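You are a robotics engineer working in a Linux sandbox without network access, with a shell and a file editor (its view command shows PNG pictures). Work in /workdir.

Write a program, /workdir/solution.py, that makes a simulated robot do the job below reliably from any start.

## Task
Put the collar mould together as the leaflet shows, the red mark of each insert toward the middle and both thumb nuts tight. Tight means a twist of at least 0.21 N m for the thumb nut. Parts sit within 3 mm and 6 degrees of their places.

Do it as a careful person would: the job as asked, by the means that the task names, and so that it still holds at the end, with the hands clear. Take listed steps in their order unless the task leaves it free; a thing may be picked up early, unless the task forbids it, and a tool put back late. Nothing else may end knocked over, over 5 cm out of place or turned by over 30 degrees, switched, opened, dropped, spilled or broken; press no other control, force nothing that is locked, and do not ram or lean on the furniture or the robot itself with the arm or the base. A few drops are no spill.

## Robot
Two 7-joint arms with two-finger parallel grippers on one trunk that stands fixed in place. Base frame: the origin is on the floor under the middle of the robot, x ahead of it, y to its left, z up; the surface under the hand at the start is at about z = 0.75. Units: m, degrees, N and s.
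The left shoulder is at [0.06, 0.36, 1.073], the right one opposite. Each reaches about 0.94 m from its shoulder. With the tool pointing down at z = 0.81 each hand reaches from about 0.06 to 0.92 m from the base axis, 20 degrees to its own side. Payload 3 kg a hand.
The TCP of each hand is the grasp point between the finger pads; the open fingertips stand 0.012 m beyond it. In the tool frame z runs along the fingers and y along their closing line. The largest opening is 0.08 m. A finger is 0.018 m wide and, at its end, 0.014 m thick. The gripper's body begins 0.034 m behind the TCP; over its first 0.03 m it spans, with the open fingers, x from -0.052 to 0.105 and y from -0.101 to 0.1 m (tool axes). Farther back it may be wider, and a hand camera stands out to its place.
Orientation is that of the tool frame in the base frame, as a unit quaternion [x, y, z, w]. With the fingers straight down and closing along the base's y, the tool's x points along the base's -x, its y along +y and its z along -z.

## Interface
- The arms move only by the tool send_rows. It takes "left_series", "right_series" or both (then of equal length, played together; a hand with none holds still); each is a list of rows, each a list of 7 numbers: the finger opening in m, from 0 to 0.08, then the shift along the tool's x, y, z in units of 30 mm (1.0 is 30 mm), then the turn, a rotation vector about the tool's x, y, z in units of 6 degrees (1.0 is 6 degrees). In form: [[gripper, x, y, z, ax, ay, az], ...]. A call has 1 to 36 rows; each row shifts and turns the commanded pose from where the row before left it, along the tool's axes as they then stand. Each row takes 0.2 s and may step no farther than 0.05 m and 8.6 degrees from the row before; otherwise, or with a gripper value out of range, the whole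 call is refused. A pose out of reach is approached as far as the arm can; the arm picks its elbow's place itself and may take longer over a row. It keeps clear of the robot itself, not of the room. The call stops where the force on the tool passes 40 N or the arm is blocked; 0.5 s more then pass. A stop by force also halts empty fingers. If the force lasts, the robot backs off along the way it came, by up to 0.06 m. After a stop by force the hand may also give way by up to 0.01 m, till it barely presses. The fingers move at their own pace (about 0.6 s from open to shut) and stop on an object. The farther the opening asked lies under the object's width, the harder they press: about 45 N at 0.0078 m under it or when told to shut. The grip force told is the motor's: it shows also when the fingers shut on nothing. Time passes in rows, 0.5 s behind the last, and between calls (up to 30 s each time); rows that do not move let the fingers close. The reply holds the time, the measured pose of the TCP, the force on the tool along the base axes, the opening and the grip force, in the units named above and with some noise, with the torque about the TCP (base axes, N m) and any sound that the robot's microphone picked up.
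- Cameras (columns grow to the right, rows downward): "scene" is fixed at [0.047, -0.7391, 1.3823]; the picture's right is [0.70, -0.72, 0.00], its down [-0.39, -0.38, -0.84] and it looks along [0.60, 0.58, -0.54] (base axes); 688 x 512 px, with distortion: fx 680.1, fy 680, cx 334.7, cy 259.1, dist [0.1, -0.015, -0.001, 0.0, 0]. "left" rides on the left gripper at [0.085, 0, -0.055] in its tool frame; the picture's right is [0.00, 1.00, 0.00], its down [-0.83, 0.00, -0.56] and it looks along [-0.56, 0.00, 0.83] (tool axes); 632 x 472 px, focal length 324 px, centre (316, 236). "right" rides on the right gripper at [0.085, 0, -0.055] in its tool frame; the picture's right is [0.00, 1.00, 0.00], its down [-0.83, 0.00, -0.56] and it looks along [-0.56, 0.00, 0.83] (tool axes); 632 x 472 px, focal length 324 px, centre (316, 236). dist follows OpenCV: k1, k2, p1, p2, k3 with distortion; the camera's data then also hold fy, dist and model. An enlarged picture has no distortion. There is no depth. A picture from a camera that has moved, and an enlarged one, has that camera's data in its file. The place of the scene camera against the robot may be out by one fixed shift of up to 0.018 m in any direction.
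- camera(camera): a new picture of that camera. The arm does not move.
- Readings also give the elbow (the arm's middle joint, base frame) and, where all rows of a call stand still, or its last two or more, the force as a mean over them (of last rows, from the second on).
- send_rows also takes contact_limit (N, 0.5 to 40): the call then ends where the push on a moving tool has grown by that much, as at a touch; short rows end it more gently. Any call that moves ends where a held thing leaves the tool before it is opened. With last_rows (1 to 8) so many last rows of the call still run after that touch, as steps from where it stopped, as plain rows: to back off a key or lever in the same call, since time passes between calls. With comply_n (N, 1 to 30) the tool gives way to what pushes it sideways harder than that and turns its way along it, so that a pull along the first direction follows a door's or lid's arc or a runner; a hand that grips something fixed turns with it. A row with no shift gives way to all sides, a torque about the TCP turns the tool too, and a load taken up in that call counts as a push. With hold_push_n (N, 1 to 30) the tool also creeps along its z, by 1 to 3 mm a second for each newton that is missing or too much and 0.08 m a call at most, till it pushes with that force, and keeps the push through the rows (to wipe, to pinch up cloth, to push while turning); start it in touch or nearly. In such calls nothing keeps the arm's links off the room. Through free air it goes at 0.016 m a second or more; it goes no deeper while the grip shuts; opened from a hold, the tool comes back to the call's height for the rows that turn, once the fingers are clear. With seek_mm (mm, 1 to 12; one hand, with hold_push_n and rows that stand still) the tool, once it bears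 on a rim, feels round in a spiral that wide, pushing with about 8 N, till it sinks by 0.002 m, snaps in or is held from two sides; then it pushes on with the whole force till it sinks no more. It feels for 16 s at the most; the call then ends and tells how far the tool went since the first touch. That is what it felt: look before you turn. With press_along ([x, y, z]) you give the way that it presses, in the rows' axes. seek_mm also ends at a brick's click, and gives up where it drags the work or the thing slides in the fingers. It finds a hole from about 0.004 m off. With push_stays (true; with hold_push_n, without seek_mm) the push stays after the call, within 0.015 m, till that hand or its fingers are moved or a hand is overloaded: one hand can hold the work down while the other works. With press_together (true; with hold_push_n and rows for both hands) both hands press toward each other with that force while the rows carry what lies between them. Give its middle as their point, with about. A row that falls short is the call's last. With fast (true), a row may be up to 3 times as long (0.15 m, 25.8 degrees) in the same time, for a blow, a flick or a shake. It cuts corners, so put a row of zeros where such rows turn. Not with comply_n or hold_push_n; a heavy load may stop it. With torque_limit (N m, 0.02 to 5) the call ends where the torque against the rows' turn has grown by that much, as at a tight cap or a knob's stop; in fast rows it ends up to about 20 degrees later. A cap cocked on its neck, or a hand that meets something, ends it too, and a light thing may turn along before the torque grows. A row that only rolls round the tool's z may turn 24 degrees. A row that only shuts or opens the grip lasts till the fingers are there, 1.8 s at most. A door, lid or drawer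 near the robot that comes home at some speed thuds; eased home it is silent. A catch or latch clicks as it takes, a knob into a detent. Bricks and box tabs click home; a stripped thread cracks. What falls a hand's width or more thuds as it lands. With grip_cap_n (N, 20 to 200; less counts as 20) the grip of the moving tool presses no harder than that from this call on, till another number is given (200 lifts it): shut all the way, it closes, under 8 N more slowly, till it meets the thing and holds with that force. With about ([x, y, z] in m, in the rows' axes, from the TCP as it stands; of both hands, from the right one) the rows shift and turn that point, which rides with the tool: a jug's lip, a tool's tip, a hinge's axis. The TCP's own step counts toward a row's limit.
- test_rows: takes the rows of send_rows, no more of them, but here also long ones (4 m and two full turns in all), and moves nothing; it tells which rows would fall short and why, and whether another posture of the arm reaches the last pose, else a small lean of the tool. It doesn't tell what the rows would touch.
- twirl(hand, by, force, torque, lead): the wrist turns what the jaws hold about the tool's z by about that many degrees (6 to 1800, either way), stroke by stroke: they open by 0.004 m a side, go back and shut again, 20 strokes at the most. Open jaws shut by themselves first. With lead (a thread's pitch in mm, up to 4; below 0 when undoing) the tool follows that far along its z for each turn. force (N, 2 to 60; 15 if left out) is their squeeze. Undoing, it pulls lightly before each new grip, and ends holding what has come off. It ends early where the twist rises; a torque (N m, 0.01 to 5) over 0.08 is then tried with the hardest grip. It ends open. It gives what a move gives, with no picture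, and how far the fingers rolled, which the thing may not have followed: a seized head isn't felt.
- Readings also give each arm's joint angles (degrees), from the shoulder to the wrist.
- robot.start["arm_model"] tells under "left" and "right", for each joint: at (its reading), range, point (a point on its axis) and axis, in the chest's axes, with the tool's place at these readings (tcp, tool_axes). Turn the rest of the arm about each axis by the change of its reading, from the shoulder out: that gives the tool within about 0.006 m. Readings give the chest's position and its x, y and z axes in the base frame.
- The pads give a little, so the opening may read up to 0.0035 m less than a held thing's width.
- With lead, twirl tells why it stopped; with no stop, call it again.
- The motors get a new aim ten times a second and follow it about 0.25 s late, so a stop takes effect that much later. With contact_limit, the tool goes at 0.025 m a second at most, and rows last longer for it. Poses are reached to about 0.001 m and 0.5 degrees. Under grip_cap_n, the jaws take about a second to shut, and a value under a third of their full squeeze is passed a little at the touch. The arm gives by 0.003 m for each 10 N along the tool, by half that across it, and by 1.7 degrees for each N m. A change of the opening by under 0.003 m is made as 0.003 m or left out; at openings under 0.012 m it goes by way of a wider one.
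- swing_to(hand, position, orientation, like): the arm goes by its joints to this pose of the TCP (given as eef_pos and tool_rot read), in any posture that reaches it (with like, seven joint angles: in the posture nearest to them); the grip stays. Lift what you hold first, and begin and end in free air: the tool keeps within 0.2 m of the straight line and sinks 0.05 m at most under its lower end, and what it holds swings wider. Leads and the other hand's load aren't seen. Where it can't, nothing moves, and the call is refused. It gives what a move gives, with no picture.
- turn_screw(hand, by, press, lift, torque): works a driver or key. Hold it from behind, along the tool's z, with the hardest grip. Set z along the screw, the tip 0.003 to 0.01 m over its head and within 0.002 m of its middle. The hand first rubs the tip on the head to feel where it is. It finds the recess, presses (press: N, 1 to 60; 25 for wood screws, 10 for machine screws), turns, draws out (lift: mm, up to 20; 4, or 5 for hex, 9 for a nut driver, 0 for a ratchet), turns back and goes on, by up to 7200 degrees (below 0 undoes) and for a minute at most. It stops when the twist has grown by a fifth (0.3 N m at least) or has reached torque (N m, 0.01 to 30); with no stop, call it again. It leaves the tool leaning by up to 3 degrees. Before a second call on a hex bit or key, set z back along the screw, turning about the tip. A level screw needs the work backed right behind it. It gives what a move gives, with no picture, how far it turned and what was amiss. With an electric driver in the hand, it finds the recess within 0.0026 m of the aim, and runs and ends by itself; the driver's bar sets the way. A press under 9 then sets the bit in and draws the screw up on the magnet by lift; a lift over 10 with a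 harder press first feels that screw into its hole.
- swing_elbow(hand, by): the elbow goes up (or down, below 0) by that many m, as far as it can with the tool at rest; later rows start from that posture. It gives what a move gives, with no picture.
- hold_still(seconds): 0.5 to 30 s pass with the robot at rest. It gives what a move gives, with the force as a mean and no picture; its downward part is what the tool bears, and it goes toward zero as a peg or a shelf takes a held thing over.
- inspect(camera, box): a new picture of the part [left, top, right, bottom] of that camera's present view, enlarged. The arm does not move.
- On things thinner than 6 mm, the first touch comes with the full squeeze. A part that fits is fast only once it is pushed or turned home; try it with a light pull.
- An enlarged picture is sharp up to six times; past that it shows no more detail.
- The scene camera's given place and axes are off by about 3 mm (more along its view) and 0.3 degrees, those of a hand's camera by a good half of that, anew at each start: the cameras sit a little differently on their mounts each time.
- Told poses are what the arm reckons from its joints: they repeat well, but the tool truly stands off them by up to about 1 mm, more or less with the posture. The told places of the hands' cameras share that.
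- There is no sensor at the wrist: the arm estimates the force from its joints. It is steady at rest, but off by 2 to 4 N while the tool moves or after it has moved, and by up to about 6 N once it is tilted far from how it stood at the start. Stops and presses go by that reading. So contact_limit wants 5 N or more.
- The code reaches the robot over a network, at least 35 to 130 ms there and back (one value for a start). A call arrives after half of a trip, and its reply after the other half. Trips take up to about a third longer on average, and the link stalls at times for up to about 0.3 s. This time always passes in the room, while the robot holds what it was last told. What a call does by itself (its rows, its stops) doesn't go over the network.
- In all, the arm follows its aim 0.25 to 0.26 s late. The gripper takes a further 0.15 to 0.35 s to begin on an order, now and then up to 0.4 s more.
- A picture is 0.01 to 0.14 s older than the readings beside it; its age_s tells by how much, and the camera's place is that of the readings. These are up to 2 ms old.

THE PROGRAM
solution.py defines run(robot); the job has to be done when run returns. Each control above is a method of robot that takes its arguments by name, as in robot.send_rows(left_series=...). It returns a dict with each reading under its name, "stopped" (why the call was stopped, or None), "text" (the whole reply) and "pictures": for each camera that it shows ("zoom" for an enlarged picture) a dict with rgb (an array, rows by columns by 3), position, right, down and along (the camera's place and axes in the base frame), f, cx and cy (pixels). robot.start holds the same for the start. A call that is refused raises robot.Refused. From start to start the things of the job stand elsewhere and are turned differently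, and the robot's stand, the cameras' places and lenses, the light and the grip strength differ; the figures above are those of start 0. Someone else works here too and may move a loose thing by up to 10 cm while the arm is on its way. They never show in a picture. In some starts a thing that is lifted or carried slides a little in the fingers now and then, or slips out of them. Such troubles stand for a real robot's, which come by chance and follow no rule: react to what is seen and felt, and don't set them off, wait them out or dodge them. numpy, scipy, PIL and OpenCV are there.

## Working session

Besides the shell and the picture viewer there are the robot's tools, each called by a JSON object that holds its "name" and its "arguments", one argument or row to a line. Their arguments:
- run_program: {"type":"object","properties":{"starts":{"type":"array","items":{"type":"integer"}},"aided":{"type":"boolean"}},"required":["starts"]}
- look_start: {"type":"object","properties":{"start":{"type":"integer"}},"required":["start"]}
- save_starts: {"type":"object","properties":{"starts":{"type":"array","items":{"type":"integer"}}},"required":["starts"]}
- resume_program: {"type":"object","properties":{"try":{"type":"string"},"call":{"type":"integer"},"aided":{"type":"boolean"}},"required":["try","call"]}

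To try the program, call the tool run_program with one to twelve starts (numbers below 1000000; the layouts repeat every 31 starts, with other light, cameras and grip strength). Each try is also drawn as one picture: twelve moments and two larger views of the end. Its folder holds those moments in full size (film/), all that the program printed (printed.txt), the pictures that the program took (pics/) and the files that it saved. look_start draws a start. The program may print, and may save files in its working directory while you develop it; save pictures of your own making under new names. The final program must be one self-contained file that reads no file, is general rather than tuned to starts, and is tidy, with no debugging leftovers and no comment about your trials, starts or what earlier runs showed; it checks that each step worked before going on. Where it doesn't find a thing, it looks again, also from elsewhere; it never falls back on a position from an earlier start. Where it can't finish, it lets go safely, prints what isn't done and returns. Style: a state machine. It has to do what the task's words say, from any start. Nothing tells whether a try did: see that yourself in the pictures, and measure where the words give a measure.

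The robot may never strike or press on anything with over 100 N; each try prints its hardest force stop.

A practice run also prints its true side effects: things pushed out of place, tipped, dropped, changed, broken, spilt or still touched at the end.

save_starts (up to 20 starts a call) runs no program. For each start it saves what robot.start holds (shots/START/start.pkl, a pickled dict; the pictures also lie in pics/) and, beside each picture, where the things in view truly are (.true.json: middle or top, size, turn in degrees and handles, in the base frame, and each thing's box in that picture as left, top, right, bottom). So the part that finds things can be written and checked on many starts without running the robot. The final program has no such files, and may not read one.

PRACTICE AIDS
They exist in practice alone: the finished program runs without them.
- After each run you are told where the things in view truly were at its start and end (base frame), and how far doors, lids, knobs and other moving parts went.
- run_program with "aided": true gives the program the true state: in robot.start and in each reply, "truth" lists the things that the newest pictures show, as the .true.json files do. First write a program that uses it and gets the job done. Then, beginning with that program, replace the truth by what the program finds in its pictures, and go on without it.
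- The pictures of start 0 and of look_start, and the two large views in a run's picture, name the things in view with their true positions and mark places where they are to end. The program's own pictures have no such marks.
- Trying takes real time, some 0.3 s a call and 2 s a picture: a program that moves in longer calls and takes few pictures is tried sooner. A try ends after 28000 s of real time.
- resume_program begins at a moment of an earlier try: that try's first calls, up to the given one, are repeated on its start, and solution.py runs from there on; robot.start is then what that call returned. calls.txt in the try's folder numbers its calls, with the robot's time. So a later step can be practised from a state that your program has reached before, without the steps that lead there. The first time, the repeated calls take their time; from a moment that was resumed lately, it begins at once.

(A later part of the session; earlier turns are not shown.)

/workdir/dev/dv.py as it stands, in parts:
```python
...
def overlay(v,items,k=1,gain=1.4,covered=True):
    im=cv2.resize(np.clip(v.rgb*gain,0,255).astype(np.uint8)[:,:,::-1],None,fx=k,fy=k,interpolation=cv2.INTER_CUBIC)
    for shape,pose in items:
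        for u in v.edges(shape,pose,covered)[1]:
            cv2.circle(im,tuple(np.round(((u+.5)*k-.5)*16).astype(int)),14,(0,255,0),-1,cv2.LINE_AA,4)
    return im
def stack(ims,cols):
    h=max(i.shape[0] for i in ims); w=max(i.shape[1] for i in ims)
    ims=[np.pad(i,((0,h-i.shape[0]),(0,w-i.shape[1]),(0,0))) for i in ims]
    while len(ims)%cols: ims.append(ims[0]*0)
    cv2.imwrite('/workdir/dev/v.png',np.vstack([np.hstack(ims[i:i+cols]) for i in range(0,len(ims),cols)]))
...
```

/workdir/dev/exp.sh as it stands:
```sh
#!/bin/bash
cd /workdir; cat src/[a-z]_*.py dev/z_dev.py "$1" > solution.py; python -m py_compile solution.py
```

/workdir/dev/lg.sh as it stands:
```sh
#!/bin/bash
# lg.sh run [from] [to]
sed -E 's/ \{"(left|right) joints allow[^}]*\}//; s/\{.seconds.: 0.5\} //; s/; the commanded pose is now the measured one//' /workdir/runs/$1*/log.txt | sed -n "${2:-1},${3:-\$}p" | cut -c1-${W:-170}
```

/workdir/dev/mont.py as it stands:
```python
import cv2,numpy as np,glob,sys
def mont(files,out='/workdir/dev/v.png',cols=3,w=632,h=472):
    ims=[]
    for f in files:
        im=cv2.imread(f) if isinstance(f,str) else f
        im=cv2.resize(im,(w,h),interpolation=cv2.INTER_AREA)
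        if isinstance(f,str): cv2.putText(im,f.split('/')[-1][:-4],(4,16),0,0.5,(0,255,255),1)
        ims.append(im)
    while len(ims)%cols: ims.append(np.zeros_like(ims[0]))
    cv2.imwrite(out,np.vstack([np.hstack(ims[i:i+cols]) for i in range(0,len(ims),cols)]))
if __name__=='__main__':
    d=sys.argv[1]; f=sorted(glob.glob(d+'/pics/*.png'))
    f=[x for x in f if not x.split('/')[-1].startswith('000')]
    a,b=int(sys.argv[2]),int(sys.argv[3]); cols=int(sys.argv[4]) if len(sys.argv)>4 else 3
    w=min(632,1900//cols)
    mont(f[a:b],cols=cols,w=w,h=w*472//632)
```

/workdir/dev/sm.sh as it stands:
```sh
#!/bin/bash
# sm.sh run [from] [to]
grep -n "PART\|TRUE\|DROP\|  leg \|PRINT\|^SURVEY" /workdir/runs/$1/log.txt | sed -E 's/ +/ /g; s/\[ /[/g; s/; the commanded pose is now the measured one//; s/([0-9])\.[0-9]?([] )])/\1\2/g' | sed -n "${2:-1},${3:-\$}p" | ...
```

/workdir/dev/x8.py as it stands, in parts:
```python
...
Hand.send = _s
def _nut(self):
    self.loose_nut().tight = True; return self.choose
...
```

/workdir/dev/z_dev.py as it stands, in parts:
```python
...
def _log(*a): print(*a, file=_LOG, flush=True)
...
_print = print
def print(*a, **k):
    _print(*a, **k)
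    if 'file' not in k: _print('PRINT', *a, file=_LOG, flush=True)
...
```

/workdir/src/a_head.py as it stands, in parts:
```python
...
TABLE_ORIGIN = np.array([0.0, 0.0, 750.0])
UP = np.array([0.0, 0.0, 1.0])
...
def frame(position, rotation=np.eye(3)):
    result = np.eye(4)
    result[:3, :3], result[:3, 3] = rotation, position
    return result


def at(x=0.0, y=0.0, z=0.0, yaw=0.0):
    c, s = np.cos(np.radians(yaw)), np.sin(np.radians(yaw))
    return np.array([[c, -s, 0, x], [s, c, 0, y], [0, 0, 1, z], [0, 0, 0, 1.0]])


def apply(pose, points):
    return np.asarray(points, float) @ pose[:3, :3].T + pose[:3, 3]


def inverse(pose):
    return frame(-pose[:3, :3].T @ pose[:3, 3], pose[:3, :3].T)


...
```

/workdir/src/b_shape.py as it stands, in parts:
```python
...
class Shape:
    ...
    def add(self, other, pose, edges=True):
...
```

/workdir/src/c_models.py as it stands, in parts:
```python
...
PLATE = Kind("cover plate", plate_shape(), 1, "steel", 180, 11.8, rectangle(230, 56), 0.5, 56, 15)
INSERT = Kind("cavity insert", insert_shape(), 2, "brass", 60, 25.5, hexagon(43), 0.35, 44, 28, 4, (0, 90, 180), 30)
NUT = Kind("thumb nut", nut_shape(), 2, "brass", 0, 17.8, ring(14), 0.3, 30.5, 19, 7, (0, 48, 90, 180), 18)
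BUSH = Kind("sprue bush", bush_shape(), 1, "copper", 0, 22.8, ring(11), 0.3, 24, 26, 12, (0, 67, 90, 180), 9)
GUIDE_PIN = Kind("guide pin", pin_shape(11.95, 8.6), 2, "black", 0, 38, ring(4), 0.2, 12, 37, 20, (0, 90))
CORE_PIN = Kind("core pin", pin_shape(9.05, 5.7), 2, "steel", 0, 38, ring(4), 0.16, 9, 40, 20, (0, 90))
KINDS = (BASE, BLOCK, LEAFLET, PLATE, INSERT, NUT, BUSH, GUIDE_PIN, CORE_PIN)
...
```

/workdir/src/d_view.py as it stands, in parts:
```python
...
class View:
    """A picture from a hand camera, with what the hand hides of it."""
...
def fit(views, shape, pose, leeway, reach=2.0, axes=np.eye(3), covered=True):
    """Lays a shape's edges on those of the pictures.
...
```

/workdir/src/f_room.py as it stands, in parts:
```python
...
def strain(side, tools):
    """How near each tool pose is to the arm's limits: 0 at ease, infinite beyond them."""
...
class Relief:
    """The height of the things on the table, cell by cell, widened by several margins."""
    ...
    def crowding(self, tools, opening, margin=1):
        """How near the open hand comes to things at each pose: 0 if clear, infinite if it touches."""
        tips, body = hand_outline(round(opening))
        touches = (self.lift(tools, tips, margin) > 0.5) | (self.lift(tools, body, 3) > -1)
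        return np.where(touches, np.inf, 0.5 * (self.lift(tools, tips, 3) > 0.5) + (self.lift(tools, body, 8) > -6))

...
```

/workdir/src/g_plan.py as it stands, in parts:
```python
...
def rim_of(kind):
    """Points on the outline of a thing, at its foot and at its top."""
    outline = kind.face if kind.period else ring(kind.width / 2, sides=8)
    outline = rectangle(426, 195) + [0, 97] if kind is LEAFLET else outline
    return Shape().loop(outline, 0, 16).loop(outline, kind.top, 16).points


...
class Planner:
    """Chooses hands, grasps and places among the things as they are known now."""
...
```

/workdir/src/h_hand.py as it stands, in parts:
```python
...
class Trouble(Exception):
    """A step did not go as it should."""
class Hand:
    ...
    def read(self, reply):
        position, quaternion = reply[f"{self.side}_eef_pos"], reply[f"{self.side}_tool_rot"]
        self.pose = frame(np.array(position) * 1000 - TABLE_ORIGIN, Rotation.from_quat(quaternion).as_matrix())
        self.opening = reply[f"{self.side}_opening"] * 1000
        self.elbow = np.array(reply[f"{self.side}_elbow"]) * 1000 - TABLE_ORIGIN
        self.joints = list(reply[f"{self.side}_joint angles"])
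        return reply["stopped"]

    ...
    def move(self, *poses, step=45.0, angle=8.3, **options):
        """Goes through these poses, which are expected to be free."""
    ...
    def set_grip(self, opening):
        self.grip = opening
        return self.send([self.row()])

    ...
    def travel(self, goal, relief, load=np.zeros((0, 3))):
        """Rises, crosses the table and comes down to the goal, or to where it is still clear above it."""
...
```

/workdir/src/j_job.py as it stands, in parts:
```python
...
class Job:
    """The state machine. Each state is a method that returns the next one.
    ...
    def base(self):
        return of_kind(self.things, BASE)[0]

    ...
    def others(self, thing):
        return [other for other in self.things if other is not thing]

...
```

```bash
cd /workdir/dev && python - <<'EOF'
s=open('x8.py').read()
tail=s[s.index('def _nut(self):'):]
head='''
# ---- parts let fall right beside the base
_RNG = np.random.default_rng(); _SEEN = set(); _P = {INSERT: .12, CORE_PIN: .2, GUIDE_PIN: .25, PLATE: 0, BUSH: .7, NUT: .5}
_carry = Job.carry
def _cr(self):
    leg, kind, hand = self.leg, self.leg.thing.kind, self.hand
    if not leg.seat or id(leg.seat) in _SEEN or leg.thing.toppled: return _carry(self)
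    _SEEN.add(id(leg.seat))
    if _RNG.random() > _P[kind]: return _carry(self)
    _T['state'] = 'carry'; r = kind.width / 2 + _RNG.uniform(1, 7); sg = _RNG.choice([-1, 1])
    p = (_RNG.uniform(-110, 110), sg * (48 + r), 0) if _RNG.random() < .7 else (sg * (120 + r), _RNG.uniform(-40, 40), 0)
    goal = at(*(apply(self.base.pose, p) - leg.goal[:3, 3] * [1, 1, 0]) + UP * (22 - leg.goal[2, 3])) @ leg.goal
    tool = goal @ inverse(self.hold); rel = Relief(self.others(leg.thing))
    while not np.isfinite(rel.crowding(tool[None], self.hand.opening + 8)[0]) and tool[2, 3] < 130: tool = at(z=3) @ tool
    if not np.isfinite(strain(hand.side, tool)): return _carry(self)
    hand.travel(tool, rel, apply(self.hold, rim_of(kind))); hand.move(tool, step=10)
    hand.set_grip(hand.opening + 7); hand.set_grip(0.0)
    _log('DROP', kind.name, 'tool in base', apply(inverse(self.base.pose), hand.pose[:3, 3])); _print('DROP', kind.name)
    raise Trouble('slip')
_cr.__name__ = 'carry'; Job.carry = _cr
_mr = Planner.making_room
def _m(self, seats):
    r = _mr(self, seats); _print('ROOM', r[0] and r[0].handle, r[1] and r[1][0].thing.kind.name); _log('PRINT ROOM', r[0] and r[0].handle, r[1] and r[1][0].thing.kind.name); return r
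Planner.making_room = _m
'''
open('x10.py','w').write(head+tail)
EOF
./exp.sh dev/x10.py
```

```text
(no output)
```

{"name": "run_program", "arguments": {
  "starts": [3,17,20,25,28,2,27,14],
  "aided": true
}}

```text
start 3: the program ran to its end; ended at 591 s after 494 calls; force stops 0; side effects: none; picture: runs/037_start3/film.png
truly, at the start (base frame, m): mould base middle [0.672, -0.081, 0.785], turned -90.0 degrees; cavity insert middle [0.561, -0.081, 0.763], turned -19.0 degrees; core pin middle [0.685, -0.272, 0.774], turned -90.0 degrees; guide pin middle [0.741, -0.415, 0.77], turned 92.0 degrees; cavity insert middle [0.697, 0.126, 0.763], turned -121.0 degrees; core pin middle [0.685, -0.311, 0.774], turned -90.0 degrees; guide pin middle [0.827, -0.366, 0.77], turned 14.0 degrees; cover plate middle [0.773, 0.293, 0.756], turned 26.0 degrees; sprue bush middle [0.763, -0.181, 0.761], turned 80.0 degrees; thumb nut middle [0.604, -0.24, 0.759], turned -23.0 degrees; thumb nut middle [0.537, -0.378, 0.759], turned -35.0 degrees; pin block middle [0.685, -0.356, 0.758], turned -90.0 degrees
truly, at the end (base frame, m): mould base middle [0.672, -0.081, 0.785], turned -90.0 degrees; core pin middle [0.673, -0.117, 0.786], turned -89.0 degrees; guide pin middle [0.673, -0.155, 0.786], turned 93.0 degrees; core pin middle [0.672, -0.045, 0.786], turned -90.0 degrees; guide pin middle [0.672, -0.007, 0.786], turned 30.0 degrees; cover plate middle [0.673, -0.081, 0.798], turned 90.0 degrees; sprue bush middle [0.673, -0.081, 0.804], turned -108.0 degrees; thumb nut middle [0.671, 0.017, 0.82], turned -22.0 degrees; thumb nut middle [0.673, -0.179, 0.82], turned -34.0 degrees; pin block middle [0.685, -0.356, 0.758], turned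 -90.0 degrees
carry: the right hand did not get through: stopped in row 3 (right hand): the held thing left the tool; the commanded pose is now the measured one
the cavity insert is in its place
the cavity insert is not where it was
the cavity insert is in its place
the core pin is in its place
the core pin is in its place
the guide pin is in its place
the guide pin is in its place
the cover plate is in its place
DROP sprue bush
carry: slip
the sprue bush is in its place
DROP thumb nut
carry: slip
the thumb nut is in its place
the thumb nut is in its place
the mould is together and both nuts are tight
t=590

start 17: the program ran to its end; ended at 831 s after 664 calls; force stops 0; side effects: none; picture: runs/037_start17/film.png
truly, at the start (base frame, m): mould base middle [0.712, 0.054, 0.785], turned 81.0 degrees; cavity insert middle [0.816, 0.34, 0.763], turned 52.0 degrees; core pin middle [0.63, -0.116, 0.774], turned -114.0 degrees; guide pin middle [0.875, -0.168, 0.77], turned 101.0 degrees; cavity insert middle [0.691, 0.373, 0.763], turned -96.0 degrees; core pin middle [0.614, -0.151, 0.774], turned -114.0 degrees; guide pin middle [0.683, -0.273, 0.77], turned 64.0 degrees; cover plate middle [0.56, 0.266, 0.756], turned -94.0 degrees; sprue bush middle [0.698, -0.397, 0.761], turned -161.0 degrees; thumb nut middle [0.553, 0.004, 0.759], turned -9.0 degrees; thumb nut middle [0.845, -0.212, 0.759], turned 25.0 degrees; pin block middle [0.596, -0.193, 0.758], turned -114.0 degrees; leaflet middle [0.909, 0.074, 0.883], turned -90.0 degrees
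truly, at the end (base frame, m): mould base middle [0.738, 0.149, 0.785], turned 89.0 degrees; core pin middle [0.738, 0.185, 0.787], turned -108.0 degrees; guide pin middle [0.739, 0.224, 0.787], turned 92.0 degrees; core pin middle [0.738, 0.114, 0.787], turned -95.0 degrees; guide pin middle [0.737, 0.076, 0.787], turned 78.0 degrees; cover plate middle [0.737, 0.15, 0.798], turned -91.0 degrees; sprue bush middle [0.737, 0.15, 0.804], turned -168.0 degrees; thumb nut middle [0.739, 0.247, 0.82], turned 102.0 degrees; thumb nut middle [0.737, 0.051, 0.82], turned 25.0 degrees; pin block middle [0.596, -0.193, 0.758], turned -114.0 degrees
the cavity insert is in its place
carry: the left hand did not get through: stopped in row 4 (left hand): the held thing left the tool; the commanded pose is now the measured one
the cavity insert is in its place
the core pin is in its place
the core pin is in its place
the guide pin is in its place
DROP guide pin
carry: slip
ROOM -98.3 mould base
the guide pin is in its place
the cover plate is in its place
the sprue bush is in its place
DROP thumb nut
carry: slip
the thumb nut is in its place
ROOM 0 mould base
DROP thumb nut
carry: slip
ROOM 0 mould base
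the thumb nut is not where it was
ROOM None thumb nut
lower: the right hand fell short
carry: the right hand fell short
the thumb nut is in its place
the mould is together and both nuts are tight
t=831

start 20: the program ran to its end; ended at 556 s after 487 calls; force stops 0; side effects: none; picture: runs/037_start20/film.png
truly, at the start (base frame, m): mould base middle [0.632, -0.051, 0.785], turned -99.0 degrees; cavity insert middle [0.52, -0.055, 0.763], turned 20.0 degrees; core pin middle [0.542, -0.253, 0.774], turned -87.0 degrees; guide pin middle [0.608, -0.267, 0.77], turned 156.0 degrees; cavity insert middle [0.732, 0.237, 0.763], turned -33.0 degrees; core pin middle [0.544, -0.292, 0.774], turned -87.0 degrees; guide pin middle [0.525, -0.176, 0.77], turned -51.0 degrees; cover plate middle [0.561, 0.215, 0.756], turned -122.0 degrees; sprue bush middle [0.661, -0.466, 0.761], turned -97.0 degrees; thumb nut middle [0.475, -0.132, 0.759], turned -39.0 degrees; thumb nut middle [0.478, -0.38, 0.759], turned -172.0 degrees; pin block middle [0.546, -0.337, 0.758], turned -87.0 degrees; leaflet middle [0.83, -0.041, 0.883], turned -84.0 degrees
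truly, at the end (base frame, m): mould base middle [0.618, -0.101, 0.785], turned -98.0 degrees; cavity insert middle [0.613, -0.137, 0.779], turned 82.0 degrees; core pin middle [0.613, -0.137, 0.787], turned -82.0 degrees; guide pin middle [0.628, -0.028, 0.787], turned 164.0 degrees; cavity insert middle [0.623, -0.066, 0.779], turned -98.0 degrees; core pin middle [0.623, -0.066, 0.787], turned -85.0 degrees; guide pin middle [0.608, -0.175, 0.786], turned -43.0 degrees; cover plate middle [0.617, -0.102, 0.798], turned -98.0 degrees; sprue bush middle [0.618, -0.102, 0.804], turned 18.0 degrees; thumb nut middle [0.604, -0.198, 0.82], turned -32.0 degrees; thumb nut middle [0.632, -0.004, 0.82], turned -154.0 degrees; pin block middle [0.545, -0.337, 0.758], turned -87.0 degrees; leaflet middle [0.83, -0.041, 0.883], turned -84.0 degrees
the cavity insert is in its place
the cavity insert is in its place
the core pin is in its place
the core pin is in its place
the guide pin is in its place
the guide pin is in its place
the cover plate is in its place
DROP sprue bush
carry: slip
ROOM 0 mould base
the sprue bush is in its place
DROP thumb nut
carry: slip
the thumb nut is in its place
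DROP thumb nut
carry: slip
the thumb nut is in its place
the mould is together and both nuts are tight
t=556

start 25: the program ran to its end; ended at 575 s after 473 calls; force stops 0; side effects: none; picture: runs/037_start25/film.png
truly, at the start (base frame, m): mould base middle [0.734, 0.105, 0.785], turned 83.0 degrees; cavity insert middle [0.734, 0.31, 0.763], turned 155.0 degrees; core pin middle [0.623, 0.014, 0.774], turned -91.0 degrees; guide pin middle [0.7, -0.14, 0.77], turned 66.0 degrees; cavity insert middle [0.722, 0.43, 0.763], turned -179.0 degrees; core pin middle [0.622, -0.025, 0.774], turned -91.0 degrees; guide pin middle [0.684, -0.048, 0.77], turned 110.0 degrees; cover plate middle [0.635, 0.375, 0.756], turned 86.0 degrees; sprue bush middle [0.747, -0.059, 0.761], turned -35.0 degrees; thumb nut middle [0.563, 0.136, 0.759], turned -50.0 degrees; thumb nut middle [0.531, -0.119, 0.759], turned -56.0 degrees; pin block middle [0.621, -0.07, 0.758], turned -91.0 degrees
truly, at the end (base frame, m): mould base middle [0.734, 0.105, 0.785], turned 83.0 degrees; core pin middle [0.73, 0.069, 0.786], turned -82.0 degrees; guide pin middle [0.743, 0.179, 0.786], turned 43.0 degrees; core pin middle [0.739, 0.141, 0.786], turned -83.0 degrees; guide pin middle [0.725, 0.032, 0.786], turned 100.0 degrees; cover plate middle [0.734, 0.105, 0.798], turned 83.0 degrees; sprue bush middle [0.734, 0.105, 0.804], turned -35.0 degrees; thumb nut middle [0.746, 0.203, 0.82], turned -71.0 degrees; thumb nut middle [0.722, 0.008, 0.82], turned -62.0 degrees; pin block middle [0.621, -0.07, 0.758], turned -91.0 degrees
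the cavity insert is in its place
carry: the left hand did not get through: stopped in row 6 (left hand): the held thing left the tool; the commanded pose is now the measured one
the cavity insert is in its place
the core pin is in its place
the core pin is in its place
the guide pin is in its place
the guide pin is in its place
the cover plate is not where it was
the cover plate is in its place
DROP sprue bush
carry: slip
the sprue bush is in its place
DROP thumb nut
carry: slip
the thumb nut is in its place
DROP thumb nut
carry: slip
the thumb nut is in its place
the mould is together and both nuts are tight
t=575

start 28: the program ran to its end; ended at 647 s after 529 calls; force stops 0; side effects: none; picture: runs/037_start28/film.png
truly, at the start (base frame, m): mould base middle [0.685, 0.042, 0.785], turned -94.0 degrees; cavity insert middle [0.576, -0.037, 0.763], turned 155.0 degrees; core pin middle [0.656, -0.204, 0.774], turned -94.0 degrees; guide pin middle [0.821, -0.274, 0.77], turned -2.0 degrees; cavity insert middle [0.777, 0.321, 0.763], turned -78.0 degrees; core pin middle [0.654, -0.243, 0.774], turned -94.0 degrees; guide pin middle [0.725, -0.155, 0.77], turned 80.0 degrees; cover plate middle [0.532, 0.175, 0.756], turned 93.0 degrees; sprue bush middle [0.838, -0.349, 0.761], turned -121.0 degrees; thumb nut middle [0.644, -0.136, 0.759], turned 164.0 degrees; thumb nut middle [0.574, -0.173, 0.759], turned -94.0 degrees; pin block middle [0.651, -0.288, 0.758], turned -94.0 degrees
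truly, at the end (base frame, m): mould base middle [0.685, 0.042, 0.785], turned -94.0 degrees; core pin middle [0.683, 0.006, 0.786], turned -94.0 degrees; guide pin middle [0.68, -0.032, 0.786], turned 8.0 degrees; core pin middle [0.687, 0.078, 0.786], turned -93.0 degrees; guide pin middle [0.69, 0.116, 0.786], turned -108.0 degrees; cover plate middle [0.685, 0.042, 0.798], turned 86.0 degrees; sprue bush middle [0.685, 0.041, 0.804], turned -124.0 degrees; thumb nut middle [0.678, -0.056, 0.82], turned 161.0 degrees; thumb nut middle [0.692, 0.139, 0.82], turned -97.0 degrees; pin block middle [0.65, -0.288, 0.758], turned -93.0 degrees
the cavity insert is in its place
the cavity insert is in its place
the core pin is in its place
the core pin is in its place
DROP guide pin
carry: slip
the guide pin is not where it was
the guide pin is not where it was
the guide pin is in its place
the guide pin is in its place
the cover plate is in its place
the sprue bush is in its place
the thumb nut is in its place
the thumb nut is in its place
the mould is together and both nuts are tight
t=647

start 2: the program ran to its end; ended at 625 s after 517 calls; force stops 0; side effects: none; picture: runs/037_start2/film.png
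truly, at the start (base frame, m): mould base middle [0.694, -0.025, 0.785], turned -82.0 degrees; cavity insert middle [0.557, 0.062, 0.763], turned -110.0 degrees; core pin middle [0.741, -0.191, 0.774], turned -91.0 degrees; guide pin middle [0.671, -0.332, 0.77], turned 153.0 degrees; cavity insert middle [0.845, 0.257, 0.763], turned 34.0 degrees; core pin middle [0.74, -0.23, 0.774], turned -91.0 degrees; guide pin middle [0.537, 0.002, 0.77], turned -120.0 degrees; cover plate middle [0.583, 0.24, 0.756], turned -97.0 degrees; sprue bush middle [0.559, -0.164, 0.761], turned 164.0 degrees; thumb nut middle [0.61, -0.337, 0.759], turned -155.0 degrees; thumb nut middle [0.66, -0.43, 0.759], turned -117.0 degrees; pin block middle [0.739, -0.275, 0.758], turned -91.0 degrees; leaflet middle [0.897, -0.053, 0.883], turned -91.0 degrees
truly, at the end (base frame, m): mould base middle [0.626, -0.065, 0.785], turned -82.0 degrees; cavity insert middle [0.631, -0.1, 0.779], turned 98.0 degrees; core pin middle [0.621, -0.029, 0.786], turned -82.0 degrees; guide pin middle [0.636, -0.138, 0.787], turned 161.0 degrees; cavity insert middle [0.621, -0.029, 0.779], turned -82.0 degrees; core pin middle [0.631, -0.1, 0.787], turned -82.0 degrees; guide pin middle [0.615, 0.008, 0.786], turned -164.0 degrees; cover plate middle [0.626, -0.065, 0.798], turned -82.0 degrees; sprue bush middle [0.627, -0.065, 0.804], turned -120.0 degrees; thumb nut middle [0.639, -0.162, 0.82], turned -146.0 degrees; thumb nut middle [0.612, 0.032, 0.82], turned -144.0 degrees; pin block middle [0.739, -0.276, 0.758], turned -91.0 degrees
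the cavity insert is in its place
the cavity insert is in its place
the core pin is in its place
the core pin is in its place
DROP guide pin
carry: slip
the guide pin is in its place
ROOM 0 mould base
the guide pin is in its place
the cover plate is in its place
DROP sprue bush
carry: slip
the sprue bush is in its place
the thumb nut is in its place
DROP thumb nut
carry: slip
the thumb nut is not where it was
the thumb nut is in its place
the mould is together and both nuts are tight
t=625

start 27: the program ran to its end; ended at 569 s after 470 calls; force stops 0; side effects: none; picture: runs/037_start27/film.png
truly, at the start (base frame, m): mould base middle [0.651, 0.109, 0.785], turned 163.0 degrees; cavity insert middle [0.745, 0.26, 0.763], turned 87.0 degrees; core pin middle [0.716, -0.02, 0.774], turned -77.0 degrees; guide pin middle [0.643, -0.179, 0.77], turned 134.0 degrees; cavity insert middle [0.763, 0.369, 0.763], turned -51.0 degrees; core pin middle [0.725, -0.058, 0.774], turned -77.0 degrees; guide pin middle [0.647, -0.005, 0.77], turned -64.0 degrees; cover plate middle [0.571, 0.324, 0.756], turned 87.0 degrees; sprue bush middle [0.529, -0.035, 0.761], turned 69.0 degrees; thumb nut middle [0.574, -0.118, 0.759], turned -102.0 degrees; thumb nut middle [0.803, -0.254, 0.759], turned -46.0 degrees; pin block middle [0.735, -0.102, 0.758], turned -77.0 degrees; leaflet middle [0.909, 0.12, 0.883], turned -90.0 degrees
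truly, at the end (base frame, m): mould base middle [0.651, 0.109, 0.785], turned 163.0 degrees; core pin middle [0.686, 0.099, 0.787], turned -77.0 degrees; guide pin middle [0.581, 0.131, 0.786], turned -20.0 degrees; cavity insert middle [0.685, 0.099, 0.779], turned 163.0 degrees; core pin middle [0.617, 0.12, 0.786], turned -77.0 degrees; guide pin middle [0.722, 0.088, 0.787], turned -66.0 degrees; cover plate middle [0.652, 0.11, 0.798], turned 163.0 degrees; sprue bush middle [0.652, 0.11, 0.804], turned 67.0 degrees; thumb nut middle [0.558, 0.138, 0.82], turned -106.0 degrees; thumb nut middle [0.745, 0.081, 0.82], turned -48.0 degrees; pin block middle [0.735, -0.102, 0.758], turned -77.0 degrees
the cavity insert is in its place
the cavity insert is in its place
the core pin is in its place
the core pin is in its place
the guide pin is in its place
carry: the right hand did not get through: stopped in row 4 (right hand): the held thing left the tool; the commanded pose is now the measured one
the guide pin is not where it was
the guide pin is in its place
the cover plate is in its place
the sprue bush is in its place
DROP thumb nut
carry: slip
the thumb nut is in its place
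the thumb nut is in its place
the mould is together and both nuts are tight
t=569

start 14: the program ran to its end; ended at 493 s after 420 calls; force stops 0; side effects: none; picture: runs/037_start14/film.png
truly, at the start (base frame, m): mould base middle [0.645, -0.043, 0.785], turned -13.0 degrees; cavity insert middle [0.736, 0.171, 0.763], turned -32.0 degrees; core pin middle [0.654, -0.194, 0.774], turned -116.0 degrees; guide pin middle [0.751, -0.315, 0.77], turned 5.0 degrees; cavity insert middle [0.804, 0.299, 0.763], turned 28.0 degrees; core pin middle [0.637, -0.229, 0.774], turned -116.0 degrees; guide pin middle [0.797, -0.282, 0.77], turned -150.0 degrees; cover plate middle [0.572, 0.212, 0.756], turned -84.0 degrees; sprue bush middle [0.685, -0.402, 0.761], turned -164.0 degrees; thumb nut middle [0.613, -0.427, 0.759], turned 129.0 degrees; thumb nut middle [0.767, -0.453, 0.759], turned -150.0 degrees; pin block middle [0.618, -0.27, 0.758], turned -116.0 degrees; leaflet middle [0.902, -0.026, 0.883], turned -93.0 degrees
truly, at the end (base frame, m): mould base middle [0.645, -0.043, 0.785], turned -13.0 degrees; cavity insert middle [0.68, -0.051, 0.779], turned 167.0 degrees; core pin middle [0.68, -0.052, 0.786], turned -118.0 degrees; guide pin middle [0.718, -0.06, 0.786], turned 7.0 degrees; cavity insert middle [0.61, -0.035, 0.779], turned -14.0 degrees; core pin middle [0.61, -0.035, 0.786], turned -118.0 degrees; guide pin middle [0.573, -0.026, 0.787], turned -68.0 degrees; cover plate middle [0.645, -0.043, 0.798], turned -13.0 degrees; sprue bush middle [0.645, -0.044, 0.804], turned 156.0 degrees; thumb nut middle [0.55, -0.02, 0.82], turned 126.0 degrees; thumb nut middle [0.741, -0.065, 0.82], turned -148.0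 degrees; pin block middle [0.618, -0.27, 0.758], turned -116.0 degrees
the cavity insert is in its place
the cavity insert is in its place
the core pin is in its place
the core pin is in its place
the guide pin is in its place
carry: the right hand did not get through: stopped in row 3 (right hand): the held thing left the tool; the commanded pose is now the measured one
the guide pin is in its place
the cover plate is in its place
DROP sprue bush
carry: slip
the sprue bush is in its place
DROP thumb nut
carry: slip
the thumb nut is in its place
the thumb nut is in its place
the mould is together and both nuts are tight
t=493
```

```bash
cd /workdir; grep -c "swing0 {'position\|swing0 {'pos" runs/037_*/log.txt | tr '\n' ' '; grep -n "row [0-9]* (" runs/037_*/log.txt | cut -c1-260 | head -20; W=190 dev/sm.sh 037_start17 | tail -32
```

```text
runs/037_start14/log.txt:0 runs/037_start17/log.txt:0 runs/037_start2/log.txt:0 runs/037_start20/log.txt:0 runs/037_start25/log.txt:0 runs/037_start27/log.txt:0 runs/037_start28/log.txt:0 runs/037_start3/log.txt:0 runs/037_start14/log.txt:42:  #35 49.4 l send_6 {'contact_limit': 8} (680.1 -50.8 55.0 y167.3 t0.3) o44.1 g24 F[ 1  0 -1] T0.04 el[342 236 430]  stopped in row 4 (left hand): the force on the tool changed by as much as was asked; the commanded pose now lies on
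runs/037_start14/log.txt:83:  #63 80.5 l send_6 {'contact_limit': 8} (610.5 -34.5 43.2 y-13.8 t0.3) o44.1 g24 F[ 1  0 -1] T0.11 el[257 156 486]  stopped in row 6 (left hand): the force on the tool changed by as much as was asked; the commanded pose now lies on
runs/037_start14/log.txt:121:  #88 104.3 r send_7 {'contact_limit': 8} (680.8 -51.0 55.4 y61.5 t1.0) o8.0 g24 F[-1 -1  3] T0.01 el[ 330 -271  484]  stopped in row 7 (right hand): the force on the tool changed by as much as was asked; the commanded pose now lie
runs/037_start14/log.txt:155:  #110 123.3 r send_7 {'contact_limit': 8} (610.4 -34.1 55.6 y61.7 t0.1) o8.0 g24 F[-3  1  0] T0.15 el[ 303 -266  520]  stopped in row 7 (right hand): the force on the tool changed by as much as was asked; the commanded pose now li
runs/037_start14/log.txt:212:  #149 158.3 r send_3  (796.7 -282.1 104.9 y15.2 t0.0) o0.0 g19 F[ 1 -1 -1] T-0.09 el[ 352 -338  468]  stopped in row 3 (right hand): the held thing left the tool; the commanded pose is now the measured one 
runs/037_start14/log.txt:213:PRINT carry: the right hand did not get through: stopped in row 3 (right hand): the held thing left the tool; the commanded pose is now the measured one
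runs/037_start14/log.txt:332:  #249 299.8 l send_7 {'contact_limit': 8} (646.2 -43.1 55.9 y-13.0 t0.2) o55.9 g25 F[ 1  0 -2] T0.05 el[260 140 459]  stopped in row 7 (left hand): the force on the tool changed by as much as was asked; the commanded pose now lies
runs/037_start14/log.txt:418:  #315 377.9 r send_6 {'contact_limit': 8} (646.3 -42.1 71.2 y31.9 t0.9) o22.8 g24 F[ 0 -1  2] T0.18 el[ 250 -161  500]  stopped in row 6 (right hand): the force on the tool changed by as much as was asked; the commanded pose now l
runs/037_start14/log.txt:512:  #388 461.9 r send_4 {'contact_limit': 8} (740.7 -64.7 80.0 y62.5 t0.3) o30.0 g24 F[ 0 -1  1] T0.22 el[ 312 -190  444]  stopped in row 4 (right hand): the force on the tool changed by as much as was asked; the commanded pose now l
runs/037_start14/log.txt:549:  #413 485.6 l send_4 {'contact_limit': 8} (549.9 -20.2 79.6 y-88.4 t0.9) o30.0 g24 F[0 1 1] T-0.08 el[220 179 542]  stopped in row 4 (left hand): the force on the tool changed by as much as was asked; the commanded pose now lies o
runs/037_start17/log.txt:42:  #35 52.2 l send_6 {'contact_limit': 8} (708.1 18.6 44.7 y-98.6 t0.1) o43.7 g38 F[ 1  0 -2] T0.10 el[337 237 445]  stopped in row 6 (left hand): the force on the tool changed by as much as was asked; the commanded pose now lies on 
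runs/037_start17/log.txt:79:  #60 76.4 l send_3 {'contact_limit': 8} (719.9 232.3 28.3 y-75.0 t0.3) o43.7 g39 F[-1 -2 -2] T-0.05 el[339 314 486]  stopped in row 3 (left hand): the force on the tool changed by as much as was asked; the commanded pose now lies o
runs/037_start17/log.txt:99:  #74 90.8 l send_4  (721.9 233.9 109.2 y45.3 t0.3) o33.9 g0 F[-1  1  1] T-0.08 el[299 261 522]  stopped in row 4 (left hand): the held thing left the tool; the commanded pose is now the measured one 
runs/037_start17/log.txt:100:PRINT carry: the left hand did not get through: stopped in row 4 (left hand): the held thing left the tool; the commanded pose is now the measured one
runs/037_start17/log.txt:154:  #117 147.0 l send_6 {'contact_limit': 8} (718.5 90.2 47.5 y-98.0 t0.4) o43.7 g38 F[-1  0 -3] T0.01 el[334 256 467]  stopped in row 6 (left hand): the force on the tool changed by as much as was asked; the commanded pose now lies 
runs/037_start17/log.txt:196:  #143 173.3 r send_7 {'contact_limit': 8} (708.2 19.9 56.5 y66.7 t0.5) o8.0 g37 F[ 0 -1  1] T0.09 el[ 338 -224  428]  stopped in row 7 (right hand): the force on the tool changed by as much as was asked; the commanded pose now lie
runs/037_start17/log.txt:233:  #168 198.3 l send_7 {'contact_limit': 8} (719.0 89.9 56.3 y-83.4 t0.1) o8.0 g38 F[-1  1 -1] T0.09 el[336 267 470]  stopped in row 7 (left hand): the force on the tool changed by as much as was asked; the commanded pose now lies o
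runs/037_start17/log.txt:269:  #193 227.3 r send_6 {'contact_limit': 8} (701.4 -18.6 52.6 y66.1 t0.3) o10.9 g38 F[1 0 0] T0.16 el[ 333 -238  454]  stopped in row 6 (right hand): the force on the tool changed by as much as was asked; the commanded pose now lies
runs/037_start17/log.txt:390:  #289 356.4 l send_6 {'contact_limit': 8} (727.6 50.9 52.1 y-89.9 t0.8) o10.9 g38 F[-1  0  1] T0.10 el[347 262 445]  stopped in row 6 (left hand): the force on the tool changed by as much as was asked; the commanded pose now lies 
runs/037_start17/log.txt:429:  #317 382.3 l send_7 {'contact_limit': 8} (728.7 -24.4 57.3 y-90.0 t0.4) o55.6 g38 F[-1 -1 -3] T-0.15 el[347 225 401]  stopped in row 7 (left hand): the force on the tool changed by as much as was asked; the commanded pose now lie
438:PRINT the cover plate is in its place
444: leg sprue bush right cost 0 grasp (699 -397 26 y45 t0) goal (728 -24 42 y0 t0) seat
476:PRINT the sprue bush is in its place
480: leg thumb nut right cost 0 grasp (553 3 19 y75 t0) goal (727 -122 63 y-0 t0) seat
495:DROP thumb nut tool in base [-70 63 66]
496:PRINT carry: slip
501:SURVEY t=434 call 366
538: leg thumb nut right cost 2 grasp (845 -213 18 y60 t20) goal (728 -122 63 y0 t0) seat
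568:PRINT the thumb nut is in its place
571:PRINT ROOM 0 mould base
576: leg mould base left cost 1 grasp (728 -25 46 y-90 t0) goal (743 110 0 y90 t0) table
593:SURVEY t=521 call 435
611: leg thumb nut left cost 1 grasp (650 -92 19 y-120 t0) goal (740 200 63 y-0 t0) seat
628:DROP thumb nut tool in base [-139 -1 68 ]
629:PRINT carry: slip
634:SURVEY t=572 call 471
657:PRINT ROOM 0 mould base
660: leg mould base left cost 0 grasp (740 101 46 y-90 t0) goal (740 161 0 y89 t0) table
678:SURVEY t=632 call 514
701: leg thumb nut left cost 3 grasp (770 -60 18 y-30 t20) goal (738 249 63 y-0 t0) seat
708:PRINT the thumb nut is not where it was
720: PART case 0 thumb nut tilt 47 bearing 77 at [769 -64 12] in base [-215 -33 12] truth off [-0 1 0] tilt 48
723:PRINT ROOM None thumb nut
726: leg thumb nut right cost 0 grasp (769 -64 40 y-20 t0) goal (767 -110 6 y77 t48) table
737:SURVEY t=720 call 570
754: leg thumb nut right cost 4 grasp (773 -94 19 y0 t0) goal (645 111 0 y-0 t0) table
795:PRINT lower: the right hand fell short
800:PRINT carry: the right hand fell short
806:SURVEY t=784 call 620
831: leg thumb nut left cost 0 grasp (626 112 19 y-15 t0) goal (739 249 63 y-0 t0) seat
861:PRINT the thumb nut is in its place
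866:PRINT the mould is together and both nuts are tight
```

```bash
cd /workdir && W=250 dev/lg.sh 037_start17 752 812; grep -n "short by" runs/037_*/log.txt | cut -c1-60,130-300
```

```text
  #586 test {'every row is in reach': ''}
  #587 test {'every row is in reach': ''}
  leg thumb nut right cost 4.4 grasp (773.6 -94.8 19.0 y0.0 t0.0) goal (645.5 111.8 0.0 y-0.0 t0.0) table
APPROACH t=746 call 587
  #588 749.0 r send_5  (739.5 -205.2 181.3 y-0.2 t3.6) o43.0 g0 F[1 0 0] T-0.10 el[ 305 -293  529]   
  #589 751.1 r send_4  (773.8 -94.2 66.0 y0.0 t0.2) o43.0 g0 F[ 0  0 -1] T-0.01 el[ 348 -244  424]   
  #590 752.1 r hold_0 (773.8 -94.2 66.2 y0.0 t0.2) o43.0 g0 F[ 0  0 -1] T-0.01 el[ 348 -244  424]   
    fit v[130, 131] n184 (772.2 -93.9 -0.1 y-0.0 t0.0) moved [-0.   0.1 -0.1] share 0.83
GRASP t=752 call 592
  #593 753.7 r send_3  (771.8 -93.9 35.2 y-0.0 t0.1) o43.0 g0 F[2 0 0] T0.10 el[ 353 -242  407]   
  #594 755.2 r send_4 {'contact_limit': 9} (772.0 -93.7 18.9 y-0.0 t0.0) o43.0 g0 F[ 0 -2  0] T0.27 el[ 355 -241  396]   
  #595 756.9 r send_1  (772.0 -93.7 18.9 y-0.0 t0.0) o29.7 g38 F[ 0 -2  0] T0.28 el[ 355 -241  396]   
CARRY t=757 call 595
  #596 758.8 r send_3  (773.0 -92.8 77.1 y-0.0 t0.0) o29.7 g38 F[ 2 -2 -2] T0.13 el[ 346 -244  430]   
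  #597 760.2 r send_4  (695.8 -26.5 77.5 y-0.0 t0.1) o29.7 g37 F[ 0 -1 -1] T0.16 el[ 311 -219  477]   
  #598 761.5 r send_4  (644.7 111.9 78.0 y-0.0 t0.1) o29.7 g37 F[ 1 -2 -2] T0.10 el[ 294 -166  443]   
  #599 762.3 r send_1  (645.6 112.1 72.7 y-0.0 t0.0) o29.7 g38 F[ 0 -1 -1] T0.17 el[ 295 -165  439]   
AIM t=762 call 599
  #600 763.3 r hold_0 (645.6 112.0 72.8 y-0.0 t0.0) o29.7 g38 F[ 0 -1 -1] T0.16 el[ 295 -165  439]   
    fit v[132, 133] n184 (643.4 112.0 53.1 y0.0 t0.6) moved [-2.2  0.  -0.7] share 0.54
    fit v[132, 133] n184 (653.7 112.0 53.0 y0.0 t29.3) moved [ 3.1  0.  -1.8] share 0.72
    fit v[132, 133] n184 (655.2 112.1 52.1 y0.0 t29.3) moved [ 1.5  0.1 -0.8] share 0.72
    fit v[132, 133] n184 (655.4 112.2 52.0 y0.0 t29.3) moved [ 0.1  0.1 -0.1] share 0.72
  hold [-9.8  0.2 20.8] axis [-28.   -0.1] target (645.5 111.8 0.0 y-0.0 t0.0) tool (626.8 111.7 13.3 y-0.0 t29.3)
LOWER t=763 call 602
  #603 765.5 r send_5  (626.3 112.2 27.3 y0.2 t29.1) o29.7 g38 F[ 0 -4 -1] T0.44 el[ 234 -113  447] j[-13  14  62]  
  #604 766.2 r send_1  (626.9 112.2 24.2 y0.2 t29.5) o29.7 g39 F[ 0 -2 -1] T0.22 el[ 233 -111  444] j[-13  14  63]  
  #605 767.0 r send_1  (627.1 111.9 23.3 y-0.4 t29.4) o29.7 g38 F[-3 -5 10] T0.13 el[ 234 -111  443] j[-13  15  63]  
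  #606 768.1 r send_4 {'contact_limit': 8} (627.2 112.0 23.1 y-0.4 t29.4) o29.7 g38 F[ 0 -3 -1] T0.19 el[ 234 -111  443] j[-13  14  63] stopped in row 3 (right hand): the force on the tool changed by as much as was asked; the commanded pose now lies 
  #607 769.1 r send_2  (626.7 110.7 32.7 y-0.4 t29.1) o29.7 g38 F[ 1 -1 -2] T0.24 el[ 232 -113  451] j[-13  16  62]  
CARRY t=769 call 607
  #608 770.0 r send_2  (627.7 111.1 68.1 y-0.5 t29.1) o29.7 g38 F[-1 -2 -2] T0.25 el[ 225 -122  473] j[-13  18  61]  
  #609 770.8 r send_1  (626.3 111.7 68.2 y0.0 t29.3) o29.7 g38 F[ 0 -2 -2] T0.17 el[ 225 -122  474] j[-13  17  61]  
AIM t=771 call 609
  #610 771.9 r hold_0 (626.3 111.7 68.1 y0.0 t29.3) o29.7 g38 F[ 0 -2 -2] T0.17 el[ 225 -122  474] j[-13  17  61]  
    fit v[134, 135] n184 (644.2 111.9 53.0 y0.1 t1.4) moved [-0.8  0.  -1.7] share 0.49
    fit v[134, 135] n184 (656.7 112.0 60.2 y-0.1 t1.5) moved [2.1 0.1 0. ] share 0.58
    fit v[134, 135] n184 (657.5 112.0 60.1 y-0.2 t2.0) moved [ 0.8 -0.  -0.1] share 0.60
    fit v[134, 135] n184 (658.1 111.9 60.1 y-0.3 t2.5) moved [ 0.6 -0.1 -0. ] share 0.61
  hold [-23.8   0.2  22.5] axis [-25.9   0.6] target (645.5 111.8 0.0 y-0.0 t0.0) tool (614.1 111.3 9.3 y0.3 t26.9)
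LOWER t=772 call 612
  #613 773.6 r send_4  (615.1 111.6 23.3 y0.4 t27.1) o29.7 g38 F[ 2 -3  4] T0.66 el[ 235 -117  453] j[-12  14  61]  
  #614 774.5 r send_1  (615.4 112.0 23.0 y0.5 t27.1) o29.7 g38 F[ 1 -7 22] T0.36 el[ 235 -116  452] j[-12  14  60]  
PRINT lower: the right hand fell short
RECOVER t=774 call 614
  #615 776.0 r hold_0 {'seconds': 1} (615.6 112.4 22.8 y0.5 t27.2) o29.7 g38 F[ 2 -6 21] T0.38 el[ 235 -116  451] j[-12  14  60]  
CARRY t=776 call 615
  #616 777.1 r send_2  (613.5 111.0 54.8 y0.8 t26.5) o29.7 g38 F[ 0 -2 -1] T0.13 el[ 229 -126  475] j[-12  17  59]  
PRINT carry: the right hand fell short
RECOVER t=777 call 616
  #617 778.7 r hold_0 {'seconds': 1} (613.5 111.1 54.9 y0.7 t26.5) o29.7 g38 F[ 0 -2 -1] T0.13 el[ 229 -126  475] j[-12  17  59]  
  #618 781.1 r send_10 {'contact_limit': 8} (613.8 112.0 22.8 y0.7 t26.5) o29.7 g38 F[ 0 -2  0] T0.42 el[ 236 -117  453] j[-12  15  60] stopped in row 9 (right hand): the force on the tool changed by as much as was asked; the commanded pose now lies 
  #619 782.3 r send_1  (613.2 111.1 22.9 y0.7 t26.5) o43.7 g0 F[ 0 -2 -1] T0.29 el[ 235 -117  454] j[-12  15  60]  
  #620 783.6 r send_4  (613.2 110.7 67.2 y0.7 t26.5) o43.7 g0 F[ 0 -3 -2] T0.25 el[ 226 -129  483] j[-12  18  58]  
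SURVEY t=784 call 620
  #621 785.6 r send_6  (605.9 -88.7 224.0 y0.0 t13.3) o43.7 g0 F[ 0 -2  0] T0.03 el[ 183 -279  614]   
  #622 787.3 r send_6  (600.4 -290.2 380.5 y0.5 t0.2) o43.7 g0 F[ 1  1 -1] T-0.08 el[ 127 -357  643]   
  #623 788.7 l send_4  (625.9 159.3 325.3 y0.1 t8.1) o79.8 g0 F[1 1 1] T-0.24 el[211 324 610]   
  #624 789.8 l hold_0 (625.8 159.1 324.5 y0.1 t8.0) o79.8 g0 F[1 0 1] T-0.19 el[211 324 611]   
  #626 791.2 r send_4  (625.9 -160.2 323.7 y-0.3 t8.4) o79.8 g0 F[ 0  0 -1] T0.19 el[ 202 -295  610]   
  #627 792.2 r hold_0 (626.0 -160.5 323.9 y-0.3 t8.1) o79.8 g0 F[0 0 0] T0.11 el[ 202 -295  610]   
```

```bash
cd /workdir/dev && cat > t55.py <<'EOF'
from dv import *
S=pickle.load(open('/workdir/runs/037_start17/sh.pkl','rb'))
def V(i): s=S[i]; return View(s[1],s[2],s[3],s[4])
ims=[]
for i in (133,135):
    v=V(i); print([ (t['centre'],t['tilt']) for t in S[i][5] if t['name']=='thumb nut'], v.tool[:3,3])
    ims.append(overlay(v,[],0.8))
v=V(133); hold=frame([0,0,19],np.diag([-1.,1,-1])); p,q=fit([V(132),v],NUT.shape,v.tool@hold,np.array([2,.4,1,.7,3,0]),3,v.tool[:3,:3]); print(q); ims.append(overlay(v,[(NUT.shape,p)],0.8))
stack(ims,3)
EOF
python t55.py
```

```text
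[([0.646, 0.112, 0.809], 0), ([0.737, 0.051, 0.82], 0)] [645.6 112.   72.8]
[([0.633, 0.112, 0.807], 27), ([0.737, 0.051, 0.82], 0)] [626.3 111.7  68.1]
0.5561224489795918
```

View /workdir/dev/v.png

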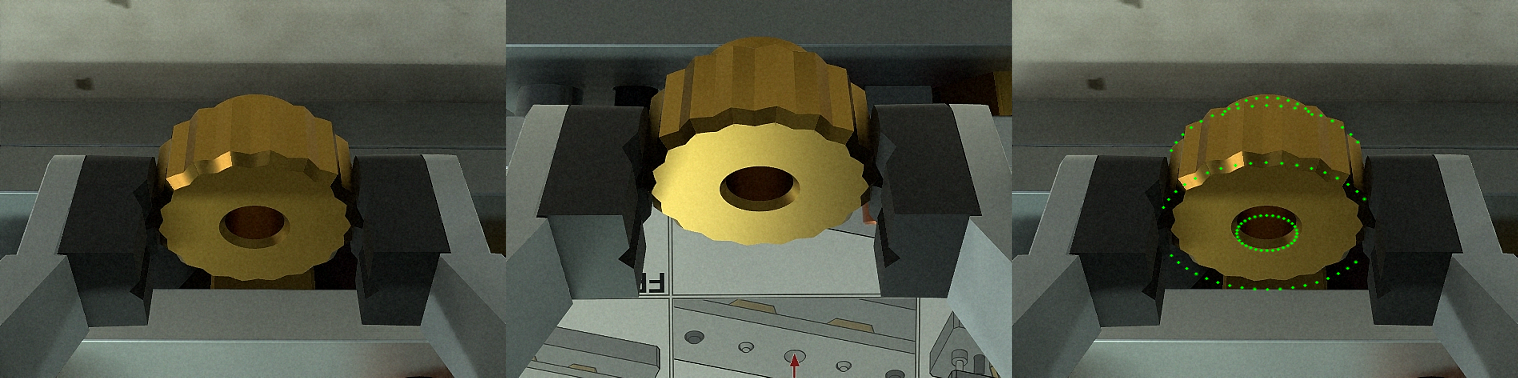

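```bash
cd /workdir/dev && sed -n 113,176p ../src/d_view.py; cat > t56.py <<'EOF'
from dv import *
import re
K={k.name:k for k in KINDS}; out=[]
for d in sorted(glob.glob('/workdir/runs/03[2347]_*')+glob.glob('/workdir/runs/02[5-9]_*')+glob.glob('/workdir/runs/03[01]_*')):
    if not os.path.exists(d+'/sh.pkl'): continue
    L=open(d+'/log.txt').read().split('\n'); S=None; kind=None
    for i,l in enumerate(L):
        m=re.match(r'  leg (\w+ \w+) ',l)
        if m: kind=m.group(1)
        if l.startswith('AIM'):
            f=next((x for x in L[i:i+4] if 'fit v[' in x),None)
            if not f: continue
            m=re.search(r'v\[(\d+), (\d+)\] n\d+ \((\S+) (\S+) (\S+) y(\S+) t(\S+)\) moved \[(.*)\] share (\S+)',f)
            if not m: continue
            S=S or pickle.load(open(d+'/sh.pkl','rb')); a,b=int(m.group(1)),int(m.group(2))
            ts=[t for t in S[b][5] if t['name']==kind]
            if not ts: continue
            t=min(ts,key=lambda t:np.linalg.norm(np.array(t['centre'])*1000-TABLE_ORIGIN-S[b][2][:3,3]))
            guess=np.array([float(m.group(k)) for k in (3,4,5)])-np.array(m.group(8).split(),float)
            out.append((d[-11:]+':%d'%i,kind,[S[a][:5],S[b][:5]],t,guess,float(m.group(6))))
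pickle.dump(out,open('held.pkl','wb')); 
import collections; print(collections.Counter(o[1] for o in out)); print(out[0][3])
EOF
time python t56.py; ls -la held.pkl
```

```text
        return steps[best + 1] + np.clip(fine, -0.25, 0.25), clear[rows, best + 1] * (merit[rows, best] > 0)


def fit(views, shape, pose, leeway, reach=2.0, axes=np.eye(3), covered=True):
    """Lays a shape's edges on those of the pictures.

    leeway tells how far the pose may shift along and turn about the axes. Returns the pose and
    the share of the visible edges that were found.
    """
    leeway = np.array(leeway, float) + 1e-6
    change, start, found = np.zeros(6), pose, []
    for share in (1.0, 1.0, 0.7, 0.5, 0.35, 0.25, 0.2, 0.2):
        system, side, found = np.diag(1 / leeway ** 2), -change / leeway ** 2, []
        for view in views:
            points, pixels, normals = view.edges(shape, pose, covered)
            if len(points) < 6:
                continue
            size = view.pixel_size(points.mean(0))
            window = max(1.5, share * reach / size, 0.6 / size)
            offsets, clear = view.nearest_edges(pixels, normals, window)
            slope = np.stack([((view.project(points + 0.1 * axis) - pixels) * normals).sum(1) * 10
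                              for axis in np.eye(3)], 1)
            jacobian = np.hstack([slope @ axes, np.radians(np.cross(points - pose[:3, 3], slope)) @ axes])
            weight = clear / (1 + (offsets / (0.5 * window)) ** 2) ** 2 / (4 * max(1.0, 0.4 / size) ** 2)
            system += jacobian.T @ (jacobian * weight[:, None])
            side += jacobian.T @ (weight * offsets)
            found.append((clear > 0.3) & (np.abs(offsets) < max(1.0, 0.7 / size)))
        change += np.linalg.solve(system, side)
        pose = frame(start[:3, 3] + axes @ change[:3], turn(axes @ change[3:]) @ start[:3, :3])
    found = np.concatenate(found) if found else np.zeros(0)
    return pose, float(found.sum() / max(len(found), 30))


def agreement(view, shape, pose):
    """The share of a shape's visible edges that a picture shows."""
    points, pixels, normals = view.edges(shape, pose)
    size = view.pixel_size(pose[:3, 3])
    offsets, clear = view.nearest_edges(pixels, normals, max(1.5, 0.6 / size))
    return ((clear > 0.3) & (np.abs(offsets) < max(1.0, 0.7 / size))).sum() / max(len(points), 30)


def shifted_best(views, shape, poses, shifts, covered=True, sharp=False):
    """The best of many shifts of these poses, by the edges that each one meets; if sharp, shading does not count."""
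    merits = np.zeros((len(poses), len(shifts)))
    for (row, pose), view in itertools.product(enumerate(poses), views):
        points, _, normals = view.edges(shape, pose, covered)
        if len(points) < 6:
            continue
        every = max(1, len(points) // 150)
        pixels, normals = view.project(points[::every] + shifts[:, None]), normals[::every]
        merit, strength = view.edginess(pixels, normals)
        if sharp:
            step = 0.6 * normals / view.pixel_size(points[0])
            beside = np.minimum(view.edginess(pixels + step, normals)[1], view.edginess(pixels - step, normals)[1])
            merit *= np.clip(1 - beside / (strength + 1e-9), 0, 1)
        merits[row] += merit.mean(1)
    row, column = np.unravel_index(merits.argmax(), merits.shape)
    return at(*shifts[column]) @ poses[row] if merits.any() else poses[len(poses) // 2]


def turned(pose, vectors, pivot=np.zeros(3)):
    """A pose turned by each of these rotation vectors, about a point that is given in its own frame."""
    return [frame(apply(pose, pivot), turn(vector) @ pose[:3, :3]) @ at(*-pivot) for vector in vectors]

Counter({'cavity insert': 122, 'guide pin': 111, 'core pin': 109, 'thumb nut': 77, 'cover plate': 40, 'sprue bush': 38})
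{'name': 'cavity insert', 'centre': [0.763, 0.105, 0.817], 'size': [0.051, 0.044, 0.026], 'yaw': 45.0, 'tilt': 0, 'foot_top_z': [0.804, 0.83]}
-rw-r--r-- 1 agent agent 890140677 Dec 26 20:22 held.pkl
real	0m7.418s
user	0m0.839s
sys	0m2.863s
```

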